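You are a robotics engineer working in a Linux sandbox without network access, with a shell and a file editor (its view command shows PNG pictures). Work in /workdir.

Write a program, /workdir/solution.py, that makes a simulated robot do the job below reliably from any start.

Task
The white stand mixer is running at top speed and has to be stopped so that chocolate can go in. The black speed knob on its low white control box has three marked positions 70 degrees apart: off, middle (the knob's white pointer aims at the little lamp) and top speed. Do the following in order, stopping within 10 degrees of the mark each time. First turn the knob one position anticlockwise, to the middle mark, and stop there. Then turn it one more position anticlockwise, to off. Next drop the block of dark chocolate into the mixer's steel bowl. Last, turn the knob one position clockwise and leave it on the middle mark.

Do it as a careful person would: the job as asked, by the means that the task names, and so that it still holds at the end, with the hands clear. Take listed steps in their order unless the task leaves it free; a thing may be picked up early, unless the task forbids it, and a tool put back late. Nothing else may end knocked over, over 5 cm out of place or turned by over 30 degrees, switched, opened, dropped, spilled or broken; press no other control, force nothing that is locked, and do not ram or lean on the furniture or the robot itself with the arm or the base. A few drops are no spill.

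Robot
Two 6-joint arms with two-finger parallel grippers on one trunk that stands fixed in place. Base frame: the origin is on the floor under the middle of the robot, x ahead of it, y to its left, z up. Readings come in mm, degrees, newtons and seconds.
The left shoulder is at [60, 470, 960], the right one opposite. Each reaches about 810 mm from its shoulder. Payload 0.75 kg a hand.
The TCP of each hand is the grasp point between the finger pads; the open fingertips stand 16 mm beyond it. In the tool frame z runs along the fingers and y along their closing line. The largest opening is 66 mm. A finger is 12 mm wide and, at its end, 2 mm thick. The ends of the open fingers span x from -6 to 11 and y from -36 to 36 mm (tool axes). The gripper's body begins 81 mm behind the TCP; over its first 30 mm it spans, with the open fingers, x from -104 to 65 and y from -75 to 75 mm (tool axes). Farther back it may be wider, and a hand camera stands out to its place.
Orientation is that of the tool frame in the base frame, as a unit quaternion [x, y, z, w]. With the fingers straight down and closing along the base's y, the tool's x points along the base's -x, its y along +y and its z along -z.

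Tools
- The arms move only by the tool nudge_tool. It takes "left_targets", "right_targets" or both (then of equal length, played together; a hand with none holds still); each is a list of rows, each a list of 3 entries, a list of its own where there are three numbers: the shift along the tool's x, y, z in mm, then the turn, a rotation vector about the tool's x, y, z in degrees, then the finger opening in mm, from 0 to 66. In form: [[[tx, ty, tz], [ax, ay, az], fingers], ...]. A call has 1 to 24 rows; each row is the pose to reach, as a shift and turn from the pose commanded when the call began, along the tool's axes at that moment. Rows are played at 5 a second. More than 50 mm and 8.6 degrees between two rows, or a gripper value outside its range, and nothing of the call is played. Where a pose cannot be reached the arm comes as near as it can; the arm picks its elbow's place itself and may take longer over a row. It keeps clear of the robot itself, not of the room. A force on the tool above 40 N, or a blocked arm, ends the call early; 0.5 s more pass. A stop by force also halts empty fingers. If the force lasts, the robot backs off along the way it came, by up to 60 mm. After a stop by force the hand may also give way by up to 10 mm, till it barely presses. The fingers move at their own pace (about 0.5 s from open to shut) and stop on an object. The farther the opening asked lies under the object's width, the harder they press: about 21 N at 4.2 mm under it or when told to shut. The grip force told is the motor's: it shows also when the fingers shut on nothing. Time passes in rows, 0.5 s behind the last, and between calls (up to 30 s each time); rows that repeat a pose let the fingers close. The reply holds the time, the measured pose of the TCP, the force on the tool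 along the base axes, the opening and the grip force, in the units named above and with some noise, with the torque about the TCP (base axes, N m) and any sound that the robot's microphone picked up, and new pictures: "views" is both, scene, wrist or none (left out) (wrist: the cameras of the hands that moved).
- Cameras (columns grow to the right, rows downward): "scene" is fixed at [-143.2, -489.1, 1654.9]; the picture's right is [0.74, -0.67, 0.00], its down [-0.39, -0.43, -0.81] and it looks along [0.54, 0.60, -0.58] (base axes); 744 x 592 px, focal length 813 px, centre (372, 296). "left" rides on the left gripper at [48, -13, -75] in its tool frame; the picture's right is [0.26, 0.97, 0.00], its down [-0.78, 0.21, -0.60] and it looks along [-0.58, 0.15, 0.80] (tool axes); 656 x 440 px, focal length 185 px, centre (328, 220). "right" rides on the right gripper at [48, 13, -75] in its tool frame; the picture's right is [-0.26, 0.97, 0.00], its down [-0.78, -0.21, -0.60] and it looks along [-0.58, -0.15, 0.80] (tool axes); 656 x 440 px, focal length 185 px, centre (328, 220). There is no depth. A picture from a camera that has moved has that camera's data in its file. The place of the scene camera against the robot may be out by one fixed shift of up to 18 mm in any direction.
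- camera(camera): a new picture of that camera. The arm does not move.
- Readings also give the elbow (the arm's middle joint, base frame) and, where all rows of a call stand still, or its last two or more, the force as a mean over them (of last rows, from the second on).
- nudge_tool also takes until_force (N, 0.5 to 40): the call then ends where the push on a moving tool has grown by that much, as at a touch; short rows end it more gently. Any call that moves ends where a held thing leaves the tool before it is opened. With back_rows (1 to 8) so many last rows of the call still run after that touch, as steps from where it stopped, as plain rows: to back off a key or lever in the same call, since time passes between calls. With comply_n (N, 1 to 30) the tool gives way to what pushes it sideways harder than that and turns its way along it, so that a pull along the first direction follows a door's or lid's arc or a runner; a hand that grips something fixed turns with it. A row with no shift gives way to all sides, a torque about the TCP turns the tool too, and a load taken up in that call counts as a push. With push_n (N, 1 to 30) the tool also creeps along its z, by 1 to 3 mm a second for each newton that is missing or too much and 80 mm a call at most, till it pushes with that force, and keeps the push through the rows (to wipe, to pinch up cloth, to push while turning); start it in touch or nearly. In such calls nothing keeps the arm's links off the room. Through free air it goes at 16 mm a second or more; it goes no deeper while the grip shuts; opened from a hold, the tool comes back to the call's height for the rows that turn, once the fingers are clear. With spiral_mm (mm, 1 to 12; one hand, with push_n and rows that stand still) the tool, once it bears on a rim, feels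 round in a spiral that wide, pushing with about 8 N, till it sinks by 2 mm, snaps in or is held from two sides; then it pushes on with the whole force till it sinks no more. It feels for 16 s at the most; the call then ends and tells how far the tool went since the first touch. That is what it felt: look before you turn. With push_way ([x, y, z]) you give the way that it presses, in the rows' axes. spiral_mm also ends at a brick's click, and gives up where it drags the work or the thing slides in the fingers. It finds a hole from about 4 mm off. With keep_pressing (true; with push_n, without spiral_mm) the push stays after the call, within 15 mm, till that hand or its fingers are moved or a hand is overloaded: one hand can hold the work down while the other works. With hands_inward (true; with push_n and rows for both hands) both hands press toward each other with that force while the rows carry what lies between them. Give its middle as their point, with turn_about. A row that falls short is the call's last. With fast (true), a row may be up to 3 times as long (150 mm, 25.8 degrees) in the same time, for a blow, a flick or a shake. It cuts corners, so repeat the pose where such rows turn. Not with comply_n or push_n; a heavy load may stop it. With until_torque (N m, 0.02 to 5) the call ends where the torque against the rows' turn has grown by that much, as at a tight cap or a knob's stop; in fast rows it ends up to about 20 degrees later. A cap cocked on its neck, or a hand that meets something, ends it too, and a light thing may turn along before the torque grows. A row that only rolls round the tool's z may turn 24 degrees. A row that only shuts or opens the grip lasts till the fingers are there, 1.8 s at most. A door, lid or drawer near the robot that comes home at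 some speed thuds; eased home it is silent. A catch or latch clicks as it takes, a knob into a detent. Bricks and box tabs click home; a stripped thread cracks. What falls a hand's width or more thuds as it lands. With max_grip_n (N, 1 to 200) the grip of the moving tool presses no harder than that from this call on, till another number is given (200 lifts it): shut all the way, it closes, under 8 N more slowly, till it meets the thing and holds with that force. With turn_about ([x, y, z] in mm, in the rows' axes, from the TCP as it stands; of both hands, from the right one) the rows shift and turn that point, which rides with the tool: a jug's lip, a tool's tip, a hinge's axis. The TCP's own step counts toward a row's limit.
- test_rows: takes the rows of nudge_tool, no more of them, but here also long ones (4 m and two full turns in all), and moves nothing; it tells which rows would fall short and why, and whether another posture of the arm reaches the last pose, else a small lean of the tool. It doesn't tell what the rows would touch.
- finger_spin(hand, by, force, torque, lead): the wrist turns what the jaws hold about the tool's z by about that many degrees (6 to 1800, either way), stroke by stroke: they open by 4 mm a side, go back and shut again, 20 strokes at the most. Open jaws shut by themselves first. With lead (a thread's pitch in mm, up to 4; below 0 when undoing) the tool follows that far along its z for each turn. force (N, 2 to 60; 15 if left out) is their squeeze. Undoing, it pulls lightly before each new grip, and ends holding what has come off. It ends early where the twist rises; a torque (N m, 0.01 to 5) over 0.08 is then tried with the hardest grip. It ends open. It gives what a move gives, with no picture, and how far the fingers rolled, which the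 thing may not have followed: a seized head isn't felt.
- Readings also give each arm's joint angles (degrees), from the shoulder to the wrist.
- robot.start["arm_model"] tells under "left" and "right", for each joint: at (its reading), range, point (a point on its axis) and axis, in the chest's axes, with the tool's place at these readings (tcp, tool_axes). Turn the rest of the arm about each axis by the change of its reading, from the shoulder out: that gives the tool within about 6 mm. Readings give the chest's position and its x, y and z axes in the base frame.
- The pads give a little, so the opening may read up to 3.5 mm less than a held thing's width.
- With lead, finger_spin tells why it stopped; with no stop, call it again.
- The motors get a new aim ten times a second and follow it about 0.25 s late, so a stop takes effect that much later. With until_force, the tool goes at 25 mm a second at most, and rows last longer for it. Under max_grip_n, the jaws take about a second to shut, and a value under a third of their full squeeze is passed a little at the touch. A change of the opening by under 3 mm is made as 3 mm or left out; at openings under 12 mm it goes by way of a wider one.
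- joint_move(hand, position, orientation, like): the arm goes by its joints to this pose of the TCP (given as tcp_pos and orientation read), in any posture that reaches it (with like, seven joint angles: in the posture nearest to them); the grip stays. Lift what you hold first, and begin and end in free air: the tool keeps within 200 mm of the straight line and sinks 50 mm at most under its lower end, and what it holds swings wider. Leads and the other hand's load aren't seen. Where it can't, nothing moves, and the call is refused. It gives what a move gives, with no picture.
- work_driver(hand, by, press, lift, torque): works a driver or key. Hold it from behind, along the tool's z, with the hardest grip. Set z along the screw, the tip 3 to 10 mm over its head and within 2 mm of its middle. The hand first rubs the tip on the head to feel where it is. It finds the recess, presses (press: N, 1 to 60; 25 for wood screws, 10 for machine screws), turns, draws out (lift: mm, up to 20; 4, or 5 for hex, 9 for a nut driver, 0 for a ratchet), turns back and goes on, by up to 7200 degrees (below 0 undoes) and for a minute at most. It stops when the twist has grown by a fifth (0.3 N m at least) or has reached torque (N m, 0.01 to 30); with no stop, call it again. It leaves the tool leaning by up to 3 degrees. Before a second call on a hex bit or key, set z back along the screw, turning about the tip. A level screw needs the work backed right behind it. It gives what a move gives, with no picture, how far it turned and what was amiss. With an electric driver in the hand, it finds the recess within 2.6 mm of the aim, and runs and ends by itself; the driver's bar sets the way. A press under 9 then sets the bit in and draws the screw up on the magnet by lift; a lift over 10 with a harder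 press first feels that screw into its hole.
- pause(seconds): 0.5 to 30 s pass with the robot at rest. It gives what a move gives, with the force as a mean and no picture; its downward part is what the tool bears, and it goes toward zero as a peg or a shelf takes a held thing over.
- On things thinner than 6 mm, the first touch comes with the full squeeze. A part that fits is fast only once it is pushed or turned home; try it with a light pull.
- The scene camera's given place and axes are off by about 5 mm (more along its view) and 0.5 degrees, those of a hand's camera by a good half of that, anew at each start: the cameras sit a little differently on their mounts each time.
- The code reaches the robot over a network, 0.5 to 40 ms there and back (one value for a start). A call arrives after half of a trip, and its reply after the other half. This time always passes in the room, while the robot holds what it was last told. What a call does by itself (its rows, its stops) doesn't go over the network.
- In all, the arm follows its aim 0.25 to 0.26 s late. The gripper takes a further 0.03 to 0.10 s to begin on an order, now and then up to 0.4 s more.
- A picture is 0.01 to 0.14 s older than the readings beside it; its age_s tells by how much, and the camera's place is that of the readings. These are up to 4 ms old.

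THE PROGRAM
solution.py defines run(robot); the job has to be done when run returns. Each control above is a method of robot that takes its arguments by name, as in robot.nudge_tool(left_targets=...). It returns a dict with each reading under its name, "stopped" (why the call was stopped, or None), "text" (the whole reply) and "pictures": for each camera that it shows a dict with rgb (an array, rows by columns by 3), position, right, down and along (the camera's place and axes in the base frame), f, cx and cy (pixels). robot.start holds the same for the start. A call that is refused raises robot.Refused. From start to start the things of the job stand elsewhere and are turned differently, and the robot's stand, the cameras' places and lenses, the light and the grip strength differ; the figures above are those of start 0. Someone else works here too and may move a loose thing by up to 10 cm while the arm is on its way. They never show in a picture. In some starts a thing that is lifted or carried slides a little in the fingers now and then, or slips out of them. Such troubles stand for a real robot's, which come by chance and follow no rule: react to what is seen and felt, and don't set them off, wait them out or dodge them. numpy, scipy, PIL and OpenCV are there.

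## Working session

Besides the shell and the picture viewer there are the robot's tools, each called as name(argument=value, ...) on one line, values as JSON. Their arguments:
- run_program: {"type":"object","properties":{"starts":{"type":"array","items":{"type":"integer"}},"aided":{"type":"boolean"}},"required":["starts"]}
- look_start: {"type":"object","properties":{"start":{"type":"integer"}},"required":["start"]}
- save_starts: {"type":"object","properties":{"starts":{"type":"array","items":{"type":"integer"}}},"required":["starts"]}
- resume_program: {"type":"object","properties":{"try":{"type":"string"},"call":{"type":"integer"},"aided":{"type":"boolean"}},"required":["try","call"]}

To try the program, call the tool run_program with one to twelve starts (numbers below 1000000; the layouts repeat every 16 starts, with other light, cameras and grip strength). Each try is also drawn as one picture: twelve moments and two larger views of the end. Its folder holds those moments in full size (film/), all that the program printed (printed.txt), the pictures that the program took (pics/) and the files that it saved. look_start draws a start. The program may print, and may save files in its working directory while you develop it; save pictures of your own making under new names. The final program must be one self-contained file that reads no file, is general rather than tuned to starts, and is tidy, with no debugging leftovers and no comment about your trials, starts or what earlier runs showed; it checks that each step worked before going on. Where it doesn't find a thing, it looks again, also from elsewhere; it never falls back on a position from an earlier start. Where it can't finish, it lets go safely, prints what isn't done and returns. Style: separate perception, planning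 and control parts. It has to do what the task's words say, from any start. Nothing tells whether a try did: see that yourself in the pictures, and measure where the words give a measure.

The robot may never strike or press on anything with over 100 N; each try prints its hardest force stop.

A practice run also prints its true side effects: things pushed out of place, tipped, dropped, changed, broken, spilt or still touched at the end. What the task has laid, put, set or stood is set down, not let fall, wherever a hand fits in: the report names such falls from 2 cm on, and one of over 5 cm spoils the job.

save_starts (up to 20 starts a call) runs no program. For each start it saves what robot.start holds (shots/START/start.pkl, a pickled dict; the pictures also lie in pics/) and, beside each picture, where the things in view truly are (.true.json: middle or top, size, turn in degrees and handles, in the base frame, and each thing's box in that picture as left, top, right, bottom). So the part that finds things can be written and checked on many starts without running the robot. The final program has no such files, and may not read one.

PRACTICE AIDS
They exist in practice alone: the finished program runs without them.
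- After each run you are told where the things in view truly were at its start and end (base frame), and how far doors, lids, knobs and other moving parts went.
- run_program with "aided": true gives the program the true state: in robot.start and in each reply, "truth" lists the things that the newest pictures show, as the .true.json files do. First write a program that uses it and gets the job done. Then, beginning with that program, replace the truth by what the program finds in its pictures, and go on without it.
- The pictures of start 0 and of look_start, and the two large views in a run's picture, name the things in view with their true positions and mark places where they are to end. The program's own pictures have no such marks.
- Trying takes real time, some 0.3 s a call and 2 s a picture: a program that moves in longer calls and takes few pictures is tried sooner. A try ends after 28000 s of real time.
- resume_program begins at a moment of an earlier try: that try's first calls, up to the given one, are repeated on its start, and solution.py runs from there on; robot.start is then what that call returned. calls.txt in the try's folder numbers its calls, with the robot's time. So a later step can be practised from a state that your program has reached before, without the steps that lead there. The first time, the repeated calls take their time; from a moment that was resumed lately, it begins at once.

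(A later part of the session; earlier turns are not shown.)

```bash
cd /workdir/dev; cat p1_geo.py p3_plan.py
```

```text
"""Stop the stand mixer in two steps, drop the chocolate in, and restart it on the middle mark.

The file has four parts: geometry and the sizes of the things, perception, planning, control.
Lengths are in mm and angles in degrees.  The mixer's frame has its origin in the middle of the
knob's head, x toward the lamp and z up.  Only the right arm works.
"""
import functools
import itertools
from collections import namedtuple

import cv2
import numpy as np
from scipy import ndimage
from scipy.optimize import least_squares
from scipy.spatial.transform import Rotation

# ======================================================================================
# Geometry and the sizes of the things
# ======================================================================================

UP = np.array([0.0, 0.0, 1.0])


def turn(vector):
    """The rotation matrix of a rotation vector."""
    return Rotation.from_rotvec(vector, degrees=True).as_matrix()


def turn_of(matrix):
    """The rotation vector of a rotation matrix."""
    return Rotation.from_matrix(matrix).as_rotvec(degrees=True)


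def heading(angle):
    """Level unit vectors at these angles from the x axis."""
    a = np.radians(angle)
    return np.stack([np.cos(a), np.sin(a), np.zeros_like(a)], -1)


def bearing(vector):
    return float(np.degrees(np.arctan2(vector[1], vector[0])))


def wrap(angle):
    return (angle + 180.0) % 360.0 - 180.0


class Pose:
    """A rigid placement; calling it maps points from its own frame to the outer one."""

    def __init__(self, p=(0, 0, 0), R=None):
        self.p = np.array(p, float)
        self.R = np.eye(3) if R is None else np.array(R, float)

    def __call__(self, points):
        return np.asarray(points, float) @ self.R.T + self.p

    def __matmul__(self, other):
        return Pose(self(other.p), self.R @ other.R)

    def local(self, points):
        return (np.asarray(points, float) - self.p) @ self.R

    def inverse(self):
        return Pose(-self.p @ self.R, self.R.T)

    def shifted(self, shift):
        return Pose(self.p + shift, self.R)


def upright(p, yaw):
    return Pose(p, turn(UP * yaw))


def leaning(tilt, azimuth):
    """Tool axes with a level closing line and the wrist leaning from upright toward azimuth."""
    back = heading(azimuth) * np.sin(np.radians(tilt)) + UP * np.cos(np.radians(tilt))
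    closing = heading(azimuth - 90.0)
    return np.column_stack([np.cross(back, closing), closing, -back])


def ring(radius, z, x=0.0, count=48):
    return heading(np.arange(count) * 360.0 / count) * radius + (x, 0.0, z)


def corners(xs, ys, zs):
    return np.array(list(itertools.product(xs, ys, zs)), float)


class Kinematics:
    """The right arm with its elbow up.  Joints: base, shoulder, elbow and three of the wrist."""

    def __init__(self, start):
        chest = Pose(start["chest position"], np.transpose(start["chest axes"]))
        model = start["arm_model"]["right"]
        chain = chest([model["point"][1], model["point"][3], model["point"][5], model["tcp"]])
        self.shoulder = chain[0]
        self.upper, self.fore, self.hand = np.linalg.norm(np.diff(chain, axis=0), axis=1)

    def wrist(self, pose):
        """The wrist's middle as seen from the shoulder."""
        return pose.p - self.hand * pose.R[:, 2] - self.shoulder

    def joints(self, pose):
        wrist = self.wrist(pose)
        span = min(np.linalg.norm(wrist), self.upper + self.fore - 0.01)
        at_shoulder = np.arccos((self.upper ** 2 + span ** 2 - self.fore ** 2) / (2 * self.upper * span))
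        at_elbow = np.arccos((self.upper ** 2 + self.fore ** 2 - span ** 2) / (2 * self.upper * self.fore))
        lean = np.arctan2(np.hypot(*wrist[:2]), wrist[2]) - at_shoulder
        arm = np.r_[bearing(wrist), np.degrees([lean, np.pi - at_elbow])]
        forearm = Rotation.from_euler("ZY", (arm[0], arm[1] + arm[2]), degrees=True)
        return np.r_[arm, (forearm.inv() * Rotation.from_matrix(pose.R)).as_euler("ZYZ", degrees=True)]

    def pose(self, q):
        upper = Rotation.from_euler("ZY", q[:2], degrees=True)
        forearm = Rotation.from_euler("ZY", (q[0], q[1] + q[2]), degrees=True)
        tool = forearm * Rotation.from_euler("ZYZ", q[3:], degrees=True)
        reach = upper.apply(UP * self.upper) + forearm.apply(UP * self.fore) + tool.apply(UP * self.hand)
        return Pose(self.shoulder + reach, tool.as_matrix())

    def reaches(self, pose):
        """Whether the arm gets there, not quite stretched and with its wrist bent."""
        if not 200 < np.linalg.norm(self.wrist(pose)) < self.upper + self.fore - 14:
            return False
        q = self.joints(pose)
        return q[1] < 76 and abs(q[3]) < 120 and 14 < q[4] < 120 and abs(q[5]) < 165


# The marks, as the pointer's angle from the lamp; anticlockwise counts up.
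TOP_SPEED, MIDDLE, OFF = -70.0, 0.0, 70.0

KNOB_RADIUS, KNOB_TOP, KNOB_EDGE, STEM_RADIUS = 15.6, 4.9, 2.9, 7.0
POINTER_LEVEL = 6.1
DIAL_RADIUS, DIAL_LEVEL = 36.3, -20.0
LAMP_RADIUS, LAMP = 7.4, np.array([70.3, 0.0, -18.6])
PLATES = np.array([(10.5, 93.1, 254.0), (10.5, 216.9, 254.0)])
PLATE_HALF = np.array([42.4, 0.0, 9.8])
TABLE_LEVEL, BASE_LEVEL, BOX_LEVEL = -71.3, -41.3, -21.3
WHISK = np.array([-5.0, 155.0, 0.0])
RIM_RADIUS, RIM_LEVEL, HANDLE_RADIUS = 101.0, 94.2, 5.5
CHOCOLATE = np.array([60.0, 44.0, 17.0])
CARTON_SIDE, CARTON_SHOULDER, CARTON_HEIGHT = 57.0, 120.0, 136.0
FULL_OPENING = 66.0

# The space in front of the robot in which the mixer is looked for, in the base frame.
WORK_MIDDLE, WORK_RADIUS = np.array([400.0, 0.0, 950.0]), 900.0


# ======================================================================================
# Planning (all in the mixer's frame)
# ======================================================================================

def skin(first, second, pitch):
    """Points on the surface of a body between two rectangles (x0, x1, y0, y1, z)."""
    layers = np.linspace(first, second, int(abs(first[4] - second[4]) / pitch) + 2)
    points = []
    for k, (x0, x1, y0, y1, z) in enumerate(layers):
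        xs, ys = (np.linspace(a, b, int((b - a) / pitch) + 2) for a, b in ((x0, x1), (y0, y1)))
        layer = corners(xs, ys, (z,))
        on_edge = np.isin(layer[:, 0], xs[[0, -1]]) | np.isin(layer[:, 1], ys[[0, -1]])
        points.append(layer if k in (0, len(layers) - 1) else layer[on_edge])
    return np.vstack(points)


@functools.lru_cache(maxsize=64)
def hand_points(opening):
    """Points on the hand's surface in the tool frame: fingers, rail, cameras and wrist."""
    h = opening / 2
    side = np.vstack([skin((-2.5, 7.5, h, h + 2, 16), (-12, 14, h, h + 14, -14), 10),
                      skin((-12, 14, h, h + 14, -14), (-18, 33, h, h + 24, -50), 15),
                      skin((-18, 33, h, h + 24, -50), (-17, 25, h, h + 25, -81), 15),
                      skin((-17, 21, 40, 75, -81), (-17, 21, 40, 75, -108), 12)])
    return np.vstack([side, side * (1, -1, 1),
                      skin((-26, 32, -40, 40, -81), (-26, 32, -40, 40, -108), 20),
                      skin((-106, -26, -22, 22, -97), (-106, -26, -22, 22, -140), 16),
                      skin((32, 65, 3, 25, -70), (32, 65, 3, 25, -92), 12),
                      skin((-32, 32, -34, 34, -108), (-32, 32, -34, 34, -235), 24)])


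def chocolate_points():
    x, y, z = CHOCOLATE / 2
    return skin((-x, x, -y, y, -z), (-x, x, -y, y, z), 12)


def to_box(points, low, high, rounding=0.0):
    """The distance to a box; below zero inside it."""
    out = np.maximum(np.asarray(low) - points, points - np.asarray(high)) + rounding
    return np.linalg.norm(np.maximum(out, 0), axis=-1) + np.minimum(out.max(-1), 0) - rounding


def to_post(points, axis, radius, bottom, top):
    """The distance to an upright cylinder."""
    away = np.hypot(points[..., 0] - axis[0], points[..., 1] - axis[1])
    return to_box(np.stack([away, points[..., 2]], -1), (-radius, bottom), (radius, top))


class World:
    """What the hand has to keep clear of, and what the arm reaches."""

    # The mixer's boxes: two corners and the rounding of the edges.
    CONTROL_BOX = ((-48, -45, TABLE_LEVEL - 10), (90, 45, DIAL_LEVEL), 8)
    BODY = [((-125, 45, TABLE_LEVEL - 10), (235, 265, BASE_LEVEL), 8),  # base
            ((125, 90, BASE_LEVEL), (225, 215, 200), 8),  # column
            ((-83, 93, 199), (225, 217, 304), 18),  # head
            ((-130, 114, 246), (-70, 196, 262), 6)]  # the head's handle

    def __init__(self, kinematics, mixer):
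        self.kinematics = kinematics
        self.mixer = mixer
        self.bowl = WHISK.copy()  # a point on the bowl's axis, at level 0
        self.handle = None  # the bearing of the bowl's handle, if it is known to be on this side
        self.carton = None  # the pose of the carton's foot

    def reaches(self, pose):
        return self.kinematics.reaches(self.mixer @ pose)

    def in_mouth(self, point):
        return np.linalg.norm((point - self.bowl)[:2]) < RIM_RADIUS

    def to_bowl(self, points):
        away, z = np.hypot(*np.moveaxis(points - self.bowl, -1, 0)[:2]), points[..., 2]
        wall = np.interp(z, (BASE_LEVEL, -21, 9, RIM_LEVEL), (63, 86, 98, RIM_RADIUS))
        gap = np.hypot(away - wall, np.maximum(z - RIM_LEVEL, 0)) - 3
        if self.handle is None:
            return gap
        return np.minimum(gap, to_box(upright(self.bowl, self.handle).local(points), (100, -6, 6), (149, 6, 86)))

    def to_whisk(self, points):
        balloon = np.interp(points[..., 2], (20, 90), (35, 7))
        shaft = np.hypot(points[..., 0] - WHISK[0], points[..., 1] - WHISK[1]) - balloon
        return np.minimum(np.maximum(shaft, points[..., 2] - 199), to_post(points, WHISK, 35, 178, 199))

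    def to_tall(self, points):
        """The distance to everything but the table and the control box with its knob."""
        gaps = [self.to_bowl(points), self.to_whisk(points)]
        gaps += [to_box(points, *part) for part in self.BODY]
        if self.carton is not None:
            half = CARTON_SIDE / 2
            gaps.append(to_box(self.carton.local(points), (-half, -half, 0), (half, half, CARTON_HEIGHT)))
        return np.minimum.reduce(gaps)

    def to_low(self, points):
        """The distance to the control box and its knob."""
        return np.minimum(to_box(points, *self.CONTROL_BOX), to_post(points, (0, 0), KNOB_RADIUS, DIAL_LEVEL, KNOB_TOP))

    def clearance(self, poses, points):
        """The least gap between these points of the tool, at these poses, and anything."""
        placed = np.array([pose(points) for pose in poses])
        return min(self.to_tall(placed).min(), self.to_low(placed).min(), placed[..., 2].min() - TABLE_LEVEL)


def between(first, last, pitch=20.0, swing=5.0):
    """Poses from just after first to last, at most pitch and swing apart."""
    twist = turn_of(last.R @ first.R.T)
    count = int(max(np.linalg.norm(last.p - first.p) / pitch, np.linalg.norm(twist) / swing)) + 1
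    return [Pose(first.p + (last.p - first.p) * t, turn(twist * t) @ first.R) for t in np.arange(1, count + 1) / count]


def through(stops, **steps):
    return [pose for first, last in zip(stops, stops[1:]) for pose in between(first, last, **steps)]


def swing(world, stops):
    """Poses through the stops along which each joint turns evenly, so that the wrist stays bent."""
    poses = []
    for first, last in zip(stops, stops[1:]):
        a, b = (world.kinematics.joints(world.mixer @ pose) for pose in (first, last))
        count = int(max(np.linalg.norm(last.p - first.p) / 20, np.abs(b - a).max() / 6)) + 1
        poses += [world.mixer.inverse() @ world.kinematics.pose(q) for q in np.linspace(a, b, count + 1)[1:]]
    return poses


def plan_route(world, first, last, points):
    """Poses from first to last by the plainest way that is clear, else by the clearest way."""
    wanted = np.clip(world.clearance([first, last], points) - 1, 4.0, 22.0)
    ways = [[first, last]]
    for level, back in itertools.product((0, 60, 110, 160, 210, 260), ((0, 0), (0, -50), (-50, -50), (-100, -110))):
        raised = [Pose((*(pose.p[:2] + back), max(pose.p[2], level)), pose.R) for pose in (first, last)]
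        ways += [[first, raised[0], last], [first, raised[1], last], [first, *raised, last]]
    ways.sort(key=lambda way: sum(np.linalg.norm(b.p - a.p) for a, b in zip(way, way[1:])))
    best, best_gap = None, 2.0
    for way in ways:
        if all(world.reaches(pose) for pose in way[1:-1]):
            poses = swing(world, way)
            gap = world.clearance(poses, points)
            if gap >= wanted:
                return poses
            if gap > best_gap:
                best, best_gap = poses, gap
    return best


def plan_retreat(world, tool, points):
    """A short straight way from a tight spot into free air."""
    back = -tool.R[:, 2]
    ways = [between(tool, tool.shifted(70 * way / np.linalg.norm(way)), 12.0)
            for way in (UP, UP + back, back, back * (1, 1, 0) + 0.2 * UP, UP + (0, -1, 0), (0, -1, 0.2) * np.ones(3))]
    return max(ways, key=lambda way: sum(min(world.clearance([pose], points), 15) for pose in way)
               + 20 * world.reaches(way[-1]))


def within_reach(world, pose):
    """The pose, drawn toward the shoulder or set more upright as far as the arm needs it."""
    inward = world.mixer.local(world.kinematics.shoulder) - pose.p
    inward *= (1, 1, 0) / np.linalg.norm(inward[:2])
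    changes = sorted(itertools.product(range(0, 200, 5), range(0, 25, 3)), key=lambda change: change[0] + 5 * change[1])
    trials = (Pose(pose.p + inward * step, pose.R @ turn((0, rise, 0))) for step, rise in changes)
    return next((trial for trial in trials if world.reaches(trial)), pose)


# ---- turning the knob ----------------------------------------------------------------

KNOB_OPENING = 48.0
KNOB_GRIP = np.array([2.5, 0.0, 4.0])  # the point of the tool that lies on the knob's axis
PERCH = 70.0  # how far back from the knob the hand comes and goes

Hold = namedtuple("Hold", "tilt azimuth lean")
Stroke = namedtuple("Stroke", "first last gap")


def at_knob(hold, back=0.0):
    """The tool's pose around the knob, or this far back on its way in, where it tilts less."""
    tilt = hold.tilt - max(hold.tilt - 38, 0) * back / PERCH
    axes = turn(heading(hold.azimuth) * hold.lean) @ leaning(tilt, hold.azimuth)
    way_out = -leaning(20, hold.azimuth)[:, 2]
    return Pose(way_out * back + UP * 0.15 * abs(hold.lean) - axes @ KNOB_GRIP, axes)


def stroke_poses(stroke):
    count = int(abs(stroke.last.azimuth - stroke.first.azimuth) / 3.5) + 2
    return [at_knob(Hold(*hold)) for hold in np.linspace(stroke.first, stroke.last, count)]


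def plan_stroke(world, sweep):
    """How to hold the knob to turn it by sweep, or by a part of that where room is short."""
    points = hand_points(KNOB_OPENING)
    body = points[:, 2] < -30
    tilts, azimuths, leans = np.arange(25.0, 71.0, 5.0), np.arange(-200.0, -20.0, 2.5), (0.0, 8.0)

    @functools.cache
    def gap(i, j, lean, back):
        pose = at_knob(Hold(tilts[i], azimuths[j], lean), back)
        if not world.reaches(pose):
            return -np.inf
        placed = pose(points)
        return min(world.to_tall(placed).min(), world.to_low(placed[body]).min() + 5)

    for parts, enough in ((1, 8.0), (2, 8.0), (3, 3.0)):
        steps = int(np.ceil(abs(sweep) / parts / 2.5))
        best, best_merit = None, -np.inf
        for lean, i, k, j in itertools.product(leans, range(len(tilts)), range(len(tilts)), range(len(azimuths) - steps)):
            middle = azimuths[j] + 1.25 * steps
            cost = (0.1 * abs((tilts[i] + tilts[k]) / 2 - 35) + 0.15 * abs(tilts[i] - tilts[k]) + 0.5 * lean
                    + 0.03 * abs(middle + 115))
            needed = max(enough, best_merit + cost)
            if needed >= 20 or abs(tilts[i] - tilts[k]) > 1.5 * steps:
                continue
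            checks = [(round(i + (k - i) * n / steps), j + n, lean, 0.0) for n in range(steps + 1)]
            checks += [(*end[:3], PERCH * share) for end in (checks[0], checks[-1]) for share in (0.3, 0.6, 1.0)]
            if all(gap(*check) > needed for check in checks):
                room, half = min(gap(*check) for check in checks), abs(sweep) / parts / 2
                ends = [Hold(tilts[i], middle - half, lean), Hold(tilts[k], middle + half, lean)]
                best, best_merit = Stroke(*(ends if sweep > 0 else ends[::-1]), room), min(room, 20) - cost
        if best:
            return best
    return None


# ---- taking and dropping the chocolate -----------------------------------------------

PINCH = np.array([2.5, 0.0, 9.0])  # the point of the tool that comes over the chocolate's middle

Grasp = namedtuple("Grasp", "pose opening width way_out gap")


def grasp_options(chocolate):
    """Ways to hold the chocolate, each with its cost: pose, opening and the width that is held."""
    for (axis, extra), side in itertools.product(((1, 0), (2, 0), (0, 20)), (1, -1)):
        closing = side * chocolate.R[:, axis]
        slope, azimuth = bearing((np.hypot(*closing[:2]), closing[2])), bearing(closing) + 90
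        if abs(slope) > 40:
            continue
        skews = itertools.product((0, -10, 10, -20, 20), (0, -6, 6, -12, 12), (0, 8, 15)) if axis else [(0, 0, 0)]
        for (twist, lean, along), tilt in itertools.product(skews, (-25, -12, 0, 12, 24, 34, 42, 50)):
            axes = turn(heading(azimuth + twist) * (lean - slope)) @ leaning(tilt, azimuth + twist)
            cost = (extra + 0.25 * abs(twist) + 0.6 * abs(lean) + 0.15 * abs(tilt - 12) + 0.25 * along
                    + 0.03 * abs(wrap(azimuth + twist + 135)))
            pose = Pose(chocolate.p + heading(azimuth) * along - axes @ PINCH, axes)
            yield cost, pose, min(CHOCOLATE[axis] + 16 + 0.3 * abs(twist), FULL_OPENING), CHOCOLATE[axis]


def plan_grasp(world, chocolate):
    """How to take the chocolate by two of its sides, and the way to come and go."""
    floor = chocolate(chocolate_points())[:, 2].min()
    best, best_merit = None, -np.inf
    for cost, pose, opening, width in sorted(grasp_options(chocolate), key=lambda option: option[0]):
        if 18 - cost <= best_merit:
            break
        points = hand_points(opening)
        tips = points[:, 2] > -5
        pose = pose.shifted(UP * max(floor + 2.5 - pose(points[tips])[:, 2].min(), 0))
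        if not world.reaches(pose) or to_box(chocolate.local(pose(points)), -CHOCOLATE / 2, CHOCOLATE / 2).min() < 2.5:
            continue
        for share in (0.5, 1.0, 0.0):
            way_out = UP * (1 - share) - pose.R[:, 2] * share
            way_out /= way_out[2]
            poses = [pose.shifted(way_out * height) for height in (0, 20, 40, 60, 80)]
            placed = np.array([step(points) for step in poses])
            gaps = np.minimum(world.to_tall(placed), world.to_low(placed))
            gap = min(gaps[:, ~tips].min(), 2 * gaps[:, tips].min(), placed[:, ~tips, 2].min() - TABLE_LEVEL + 5)
            if gap > 2 and min(gap, 18) - cost > best_merit and world.reaches(poses[-1]):
                best, best_merit = Grasp(pose, opening, width, way_out, gap), min(gap, 18) - cost
    return best


Drop = namedtuple("Drop", "outside over release gap")


def loaded_points(held):
    """Points on the hand, opened to let go, and on the chocolate that it holds at this pose."""
    load = held(chocolate_points())
    return np.vstack([hand_points(min(np.ptp(load[:, 1]) + 14, FULL_OPENING)), load])


def plan_drop(world, held):
    """Poses beside the bowl, over it and in its mouth, for the chocolate held at this pose."""
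    points = loaded_points(held)
    spots = world.bowl + np.vstack([ring(radius, RIM_LEVEL + 15, count=36) for radius in range(36, 80, 7)])
    from_whisk = np.linalg.norm((spots - WHISK)[:, :2], axis=1)
    options = []
    for tilt, azimuth in itertools.product(range(50, 101, 10), range(-190, -59, 10)):
        axes = leaning(tilt, azimuth)
        around = chocolate_points() @ (axes @ held.R).T
        inside = RIM_RADIUS - np.linalg.norm((spots[:, None] + around - world.bowl)[..., :2], axis=-1).max(1)
        merits = 0.7 * np.minimum(inside, 22) + 0.3 * np.minimum(from_whisk, 65) - 0.1 * abs(tilt - 55)
        for k in np.nonzero((inside > 9) & (from_whisk > 28) & (spots[:, 1] < WHISK[1] + 55))[0]:
            for higher in (0, 9, 18):
                over = Pose(spots[k] + UP * (higher - around[:, 2].min()) - axes @ held.p, axes)
                options.append((merits[k] - 0.1 * higher, over, azimuth))
    best, best_merit = None, -np.inf
    for merit, over, azimuth in sorted(options, key=lambda option: -option[0]):
        if merit + 16 <= best_merit:
            break
        if not world.reaches(over) or world.clearance([over], points) <= max(best_merit - merit, 6):
            continue
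        # Coming from the side keeps the chocolate over the table.
        for way, cost in ((-90.0, 0), (azimuth / 2 - 45.0, 1), (float(azimuth), 2)):
            outside = over.shifted(heading(way) * 110 + UP * 8)
            poses = [outside, *between(outside, over)]
            gap = world.clearance(poses, points)
            if gap > 6 and merit - cost + min(gap, 16) > best_merit and all(map(world.reaches, poses)):
                best, best_merit = Drop(outside, over, over, gap), merit - cost + min(gap, 16)
    if best is None:
        return None
    for depth in range(5, 75, 5):
        lower = best.over.shifted(-UP * depth)
        if not world.reaches(lower) or world.clearance([lower], points) < 12:
            break
        best = best._replace(release=lower)
    return best
```

```bash
cd /workdir/dev; cat p4_ctl.py p5_log.py
```

```text
# ======================================================================================
# Control
# ======================================================================================

class Unfinished(Exception):
    """The job cannot be carried on."""


class Halted(Exception):
    """A move was stopped before its end."""


class Arm:
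    """Moves the right hand through true poses in the base frame, and takes its pictures.

    Friction makes each joint trail its command by an angle that depends on the way it turns,
    so the commands lead by that angle; the angle is learnt further from every free move.
    """

    LEADS = ((-0.2, -2.1, -0.4, 0.4, -0.4, -0.4), (0.0, 0.05, 0.4, 0.7, 0.1, 0.1))  # joint falling, rising
    SHOULDER_SAG = -0.004  # more lead for each mm that the wrist is farther out than 450 mm

    def __init__(self, robot):
        self.robot = robot
        self.kinematics = Kinematics(robot.start)
        self.leads = np.array(self.LEADS)
        self.rising = np.ones(6, int)
        self.offsets = np.zeros(6)  # from the read joint angles to the true ones
        self.shift = np.zeros(3)  # from where those put the tool to where it was last seen
        self.opening = FULL_OPENING
        self.take(robot.start)
        self.command = self.read
        self.given_mount = self.mount = self.read.inverse() @ View(robot.start["pictures"]["right"]).pose

    def take(self, reply):
        self.read = Pose(reply["right_tcp_pos"], Rotation.from_quat(reply["right_orientation"]).as_matrix())
        self.width = reply["right_grip_width"]

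    @property
    def joints(self):
        return self.kinematics.joints(self.read)

    @property
    def pose(self):
        return self.kinematics.pose(self.joints + self.offsets).shifted(self.shift)

    def led(self, joints):
        """The command that brings the joints to these readings."""
        lead = self.leads[self.rising, np.arange(6)]
        wrist = self.kinematics.wrist(self.kinematics.pose(joints))
        lead[1] += self.SHOULDER_SAG * (np.hypot(*wrist[:2]) - 450)
        return self.kinematics.pose(joints + lead)

    def play(self, commands):
        """Sends commanded poses as rows; a stop leaves the command where the arm has come to."""
        for first in range(0, len(commands), 24):
            part = commands[first:first + 24]
            steps = [self.command.inverse() @ pose for pose in part]
            reply = self.robot.nudge_tool(right_targets=[[s.p.tolist(), turn_of(s.R).tolist(), self.opening] for s in steps])
            self.take(reply)
            self.command = part[-1]
            if reply["stopped"] or "out of reach" in reply["text"]:
                self.command = self.read
                raise Halted(reply["stopped"] or "out of reach")

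    def follow(self, poses, free=True):
        """Moves through the poses; free tells that the hand touches nothing."""
        anchor, driven = self.joints, np.zeros(6, bool)
        commands = [self.command]
        for pose in poses:
            goal = self.kinematics.joints(pose.shifted(-self.shift)) - self.offsets
            moves = np.abs(goal - anchor) > 0.08
            self.rising = np.where(moves, goal > anchor, self.rising)
            anchor, driven = np.where(moves, goal, anchor), driven | moves
            commands += between(commands[-1], self.led(goal), 45.0, 8.0)
        self.play(commands[1:] + commands[-1:])
        if free:
            miss = np.clip(goal - self.joints, -1, 1) * driven
            self.leads[self.rising, np.arange(6)] += 0.9 * miss
            self.leads[1 - self.rising, np.arange(6)] += 0.4 * miss

    def settle(self, goal, within):
        """Corrects the last few millimetres."""
        for _ in range(3):
            if np.linalg.norm(self.pose.p - goal.p) > within:
                self.follow([goal])

    def grip(self, opening):
        """Sets the opening, which is kept through later moves, and tells what it has come to."""
        self.opening = float(opening)
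        self.play([self.command] * 2)
        return self.width

    def picture(self):
        """A picture of the hand's camera; the readings are brought up to its moment."""
        picture = self.robot.camera(camera="right")["pictures"]["right"]
        self.read = View(picture).pose @ self.given_mount.inverse()
        return picture

    def view(self, picture, tool):
        """The picture as taken with the tool at this pose."""
        view = View(picture)
        view.pose = tool @ self.mount
        view.cover_hand(tool, self.width)
        return view


class Job:
    """The steps of the job, each checked before the next begins."""

    # Where the hand looks from: place, tilt and azimuth.  The search is in the base frame.
    SEARCH = [((300, -420, 1180), 35, -125), ((300, -290, 1230), 25, -135), ((330, -400, 1240), 30, -105),
              ((270, -400, 1240), 30, -160)]
    OVERVIEW = (-45, -105, 200), 32, -108
    BOWL_LOOKS = [[((-60, -110, 190), 54, -92), ((-150, -20, 190), 54, -130)],
                  [((-20, -120, 230), 45, -80), ((-120, -70, 230), 45, -115)]]
    TABLE_LOOKS = [((-95, -95, 170), 8, -135), ((-150, -20, 170), 8, -135), ((-60, -190, 180), 8, -150),
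                   ((-20, -60, 170), 12, -115)]

    def __init__(self, robot):
        self.robot = robot
        self.arm = Arm(robot)
        self.world = None
        self.calibration = None
        self.load = None  # the pose of the held chocolate in the tool frame
        self.grasp = None  # how it was taken
        self.over_bowl = False  # whether it was over the bowl's mouth when it was last held

    # ---- moving and looking ----------------------------------------------------------

    @property
    def tool(self):
        return self.world.mixer.inverse() @ self.arm.pose

    @property
    def points(self):
        return hand_points(self.arm.width) if self.load is None else loaded_points(self.load)

    def move(self, poses, within=None, free=True):
        poses = [self.world.mixer @ pose for pose in poses]
        self.arm.follow(poses, free)
        if within:
            self.arm.settle(poses[-1], within)

    def travel(self, goal, within=None):
        self.arm.shift = np.zeros(3)
        route = plan_route(self.world, self.tool, goal, self.points)
        if route is None:
            self.move(plan_retreat(self.world, self.tool, self.points))
            route = plan_route(self.world, self.tool, goal, self.points)
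        if route is None:
            raise Unfinished("there is no clear way for the hand")
        self.move(route, within)

    def sighted(self, tool):
        """Takes note of where the tool truly is now."""
        self.arm.offsets, self.world.mixer = self.calibration.add(self.arm.joints, tool)
        self.arm.shift += self.world.mixer(tool.p) - self.arm.pose.p

    def look(self):
        """A view from the hand, and whether the mixer in it has told the hand's true pose."""
        view = self.arm.view(self.arm.picture(), self.tool)
        doubt = (5.0, 2.0) if len(self.calibration.sightings) < 3 else (2.5, 1.0)
        true = locate_hand(view, self.tool, *doubt)
        if true is not None:
            self.sighted(true)
            view.pose = true @ self.arm.mount
        return view, true is not None

    def go_to(self, place, tilt, azimuth):
        self.travel(within_reach(self.world, Pose(place, leaning(tilt, azimuth))))

    def look_from(self, place, tilt, azimuth):
        self.go_to(place, tilt, azimuth)
        return self.look()

    def back_off(self):
        """After a stop: lets go of all but the chocolate, and gets into free air."""
        if self.load is not None and not self.holds_chocolate():
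            self.lose_load()
        if self.load is None:
            self.arm.grip(min(max(self.arm.width + 16, KNOB_OPENING), FULL_OPENING))
        self.move(plan_retreat(self.world, self.tool, self.points), free=False)

    # ---- finding the things ----------------------------------------------------------

    def find_the_mixer(self):
        arm, pictures = self.arm, [self.robot.start["pictures"]["right"]]
        for place, tilt, azimuth in self.SEARCH:
            arm.follow(between(arm.pose, Pose(place, leaning(tilt, azimuth)), 30.0, 6.0))
            pictures.append(arm.picture())
            lightest = dict(pictures[-1], rgb=np.max([picture["rgb"] for picture in pictures], 0))
            arm.mount = find_mount(lightest, arm.read, arm.width) or arm.mount
            seen = (find_mixer(View(self.robot.camera(camera="scene")["pictures"]["scene"]), 0.5)
                    or find_mixer(arm.view(pictures[-1], arm.pose), 3.0))
            if seen is None:
                continue
            self.world = World(arm.kinematics, upright(seen.p, bearing(seen.R[:, 0])))
            self.go_to(*self.OVERVIEW)
            near = find_mixer(arm.view(arm.picture(), arm.pose), 3.0)
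            if near is not None:
                self.calibration = Calibration(arm.kinematics, upright(near.p, bearing(near.R[:, 0])))
                self.sighted(near.inverse() @ arm.pose)
                return
        raise Unfinished("the mixer was not found")

    def find_the_bowl(self):
        for looks in self.BOWL_LOOKS:
            views = [self.look_from(*look)[0] for look in looks]
            bowl = find_bowl(views)
            if bowl is not None:
                self.world.bowl, self.world.handle = bowl, find_handle(views, bowl)
                return
        raise Unfinished("the bowl was not found")

    def scan_table(self, look):
        """Takes note of the carton, and tells where the chocolate lies if it shows."""
        view, _ = self.look_from(*look)
        self.world.carton = find_carton(view) or self.world.carton
        return find_chocolate(view)

    def survey(self):
        """Looks at what stands around the knob, and tells where the chocolate lies if it shows."""
        self.find_the_bowl()
        return self.scan_table(self.TABLE_LOOKS[0])

    # ---- the knob --------------------------------------------------------------------

    def read_pointer(self, hold):
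        """Backs off above the knob and reads its angle."""
        for azimuth in (hold.azimuth, -115.0, -140.0):
            self.travel(within_reach(self.world, at_knob(Hold(30.0, azimuth, 0.0), 95.0)))
            view, located = self.look()
            angle = pointer_angle(view) if located else None
            if angle is not None:
                return angle
        raise Unfinished("the knob's pointer cannot be seen")

    def make_stroke(self, stroke):
        self.arm.grip(KNOB_OPENING)
        self.travel(at_knob(stroke.first, PERCH))
        self.look()
        self.move(between(self.tool, at_knob(stroke.first, 35.0), 12.0), within=4.0)
        self.look()
        self.move(between(self.tool, at_knob(stroke.first), 8.0), within=1.8)
        if abs(self.arm.grip(0) - 2 * KNOB_RADIUS) < 4:
            self.move(stroke_poses(stroke)[1:], free=False)
            hold = stroke.last
        else:
            hold = stroke.first
        self.arm.grip(KNOB_OPENING)
        self.move(through([self.tool, at_knob(hold, 35.0), at_knob(hold, PERCH)], pitch=12.0))
        return hold

    def set_knob(self, mark):
        """Turns the knob to a mark, lets go of it and sees that it is there."""
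        hold = Hold(30.0, -115.0, 0.0)
        for _ in range(8):
            angle = self.read_pointer(hold)
            if abs(mark - angle) < 5.5:
                return
            stroke = plan_stroke(self.world, min(mark, OFF - 2.0) - angle)  # short of the knob's end stop
            if stroke is None:
                raise Unfinished("there is no room to turn the knob")
            hold = self.make_stroke(stroke)
        raise Unfinished("the knob does not come to its mark")

    # ---- the chocolate ---------------------------------------------------------------

    def holds_chocolate(self):
        return -5.5 < self.arm.grip(0) - self.grasp.width < 3.0

    def lose_load(self):
        self.over_bowl = self.world.in_mouth(self.tool(self.load.p))
        self.load = None

    def load_has_slid(self):
        """Looks at how the chocolate sits in the fingers."""
        before = self.load(chocolate_points())
        self.load = find_load(self.look()[0], self.tool, self.load) or self.load
        return np.linalg.norm(self.load(chocolate_points()) - before, axis=1).max() > 4

    def pick(self, chocolate):
        """Closes in on the chocolate and lifts it; leaves it if it is no longer where it was."""
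        grasp = plan_grasp(self.world, chocolate)
        if grasp is None:
            raise Unfinished("there is no room to take the chocolate")
        held, above = grasp.pose.inverse() @ chocolate, grasp.pose.shifted(80 * grasp.way_out)
        self.arm.grip(grasp.opening)
        self.travel(above)
        for height in (30, 0):
            chocolate = follow_chocolate(self.look()[0], chocolate)
            if chocolate is None:
                break
            self.grasp = grasp._replace(pose=chocolate @ held.inverse())
            way = between(self.tool, self.grasp.pose.shifted(height * grasp.way_out), 8.0)
            self.move(way, within=2.5 if height else None, free=height > 0)
        if chocolate is not None and self.holds_chocolate():
            self.load = self.tool.inverse() @ chocolate
        else:
            self.arm.grip(grasp.opening)
        self.move(between(self.tool, above, 12.0))

    def carry(self):
        """Takes the chocolate into the bowl's mouth and lets it go."""
        self.load_has_slid()
        for _ in range(3):
            drop = plan_drop(self.world, self.load)
            if drop is None:
                raise Unfinished("there is no room to drop the chocolate")
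            self.travel(drop.outside, within=4.0)
            if not self.load_has_slid():
                break
        self.move(between(self.tool, drop.over, 12.0), within=3.0)
        self.move(between(self.tool, drop.release, 8.0))
        self.lose_load()
        self.arm.grip(min(self.grasp.width + 14, FULL_OPENING))
        self.move(through([self.tool, drop.over, drop.outside], pitch=12.0))
        self.arm.grip(FULL_OPENING)

    def add_chocolate(self):
        """Goes on until the chocolate was let go over the bowl's mouth and lies nowhere else."""
        for _ in range(8):
            if self.load is None:
                chocolate = self.survey()
                if chocolate is None and self.over_bowl:
                    return
                chocolate = chocolate or next(filter(None, map(self.scan_table, self.TABLE_LOOKS[1:])), None)
                if chocolate is None:
                    raise Unfinished("the chocolate was not found")
                self.pick(chocolate)
            if self.load is not None:
                self.carry()
        raise Unfinished("the chocolate does not stay in the fingers")

    # ---- the whole job ---------------------------------------------------------------

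    def persist(self, step):
        """Carries out a step; after a stop it backs off and begins the step anew."""
        for attempt in range(6):
            try:
                if attempt and self.world:
                    self.back_off()
                return step()
            except Halted as halt:
                reason = halt
        raise Unfinished(f"the arm is stopped again and again ({reason})")

    def withdraw(self):
        """Puts the chocolate back if it is still held, and takes the hand out of the way."""
        if self.world is None:
            return
        if self.load is not None:
            above = self.grasp.pose.shifted(80 * self.grasp.way_out)
            self.travel(above)
            self.move(between(self.tool, self.grasp.pose, 8.0), free=False)
            self.load = None
            self.arm.grip(self.grasp.opening)
            self.move(between(self.tool, above, 12.0))
        self.go_to(*self.OVERVIEW)


def run(robot):
    job = Job(robot)
    steps = [("find the mixer", job.find_the_mixer),
             ("find the bowl", job.survey),
             ("turn the knob to the middle mark", lambda: job.set_knob(MIDDLE)),
             ("turn the knob to off", lambda: job.set_knob(OFF)),
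             ("drop the chocolate into the bowl", job.add_chocolate),
             ("turn the knob back to the middle mark", lambda: job.set_knob(MIDDLE))]
    for plan in (steps, [("take the hand away", job.withdraw)]):
        for number, (_, step) in enumerate(plan):
            try:
                job.persist(step)
            except (Unfinished, robot.Refused) as trouble:
                print(f"Not done: {'; '.join(name for name, _ in plan[number:])}.  Reason: {trouble}.")
                break

import pickle
class Log:
    def __init__(s,robot):
        s.r=robot; s.log=[('start',{},robot.start,None)]; s.start=robot.start; s.Refused=robot.Refused; s.job=None; s.truth={}
        s.see(robot.start)
    def see(s,o): s.truth.update({t['name']:t for t in o.get('truth') or []})
    def __getattr__(s,n):
        f=getattr(s.r,n)
        def g(**k):
            o=f(**k); s.see(o); j=s.job; a=j.arm
            s.log.append((n,k,o,dict(shift=a.shift.copy(),off=a.offsets.copy(),mount=(a.mount.p,a.mount.R),gm=(a.given_mount.p,a.given_mount.R),mixer=j.world and (j.world.mixer.p,j.world.mixer.R),width=a.width,tag=getattr(j,'tag','')))); return o
        return g
    def note(s,**k): s.log.append(('note',k,{},None))
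    def dump(s): pickle.dump(s.log,open('log.pkl','wb'))
def tagged(name):
    f=getattr(Job,name)
    def g(s,*a,**k):
        old=getattr(s,'tag',''); s.tag=name; s.robot.job=s
        try:
            r=f(s,*a,**k)
            if name=='read_pointer': print('%.0f'%r,end=' ')
            if name=='back_off': print('HALT',end=' ')
            if name=='pick': print('pick' if s.load else 'nopick',end=' ')
            if name=='find_the_bowl': s.robot.note(bowl=s.world.bowl,handle=s.world.handle)
            return r
        finally: s.tag=old
    setattr(Job,name,g)
for n in 'find_the_mixer find_the_bowl scan_table read_pointer make_stroke pick carry back_off'.split(): tagged(n)
_move=Job.move
def move(s,poses,within=None,free=True):
    _move(s,poses,within,free); s.robot.note(err=s.tool.p-poses[-1].p,rot=turn_of(s.tool.R@poses[-1].R.T),within=within,free=free)
Job.move=move
_run=run
def run(robot):
    r=Log(robot)
    try: _run(r)
    finally: r.dump()
```

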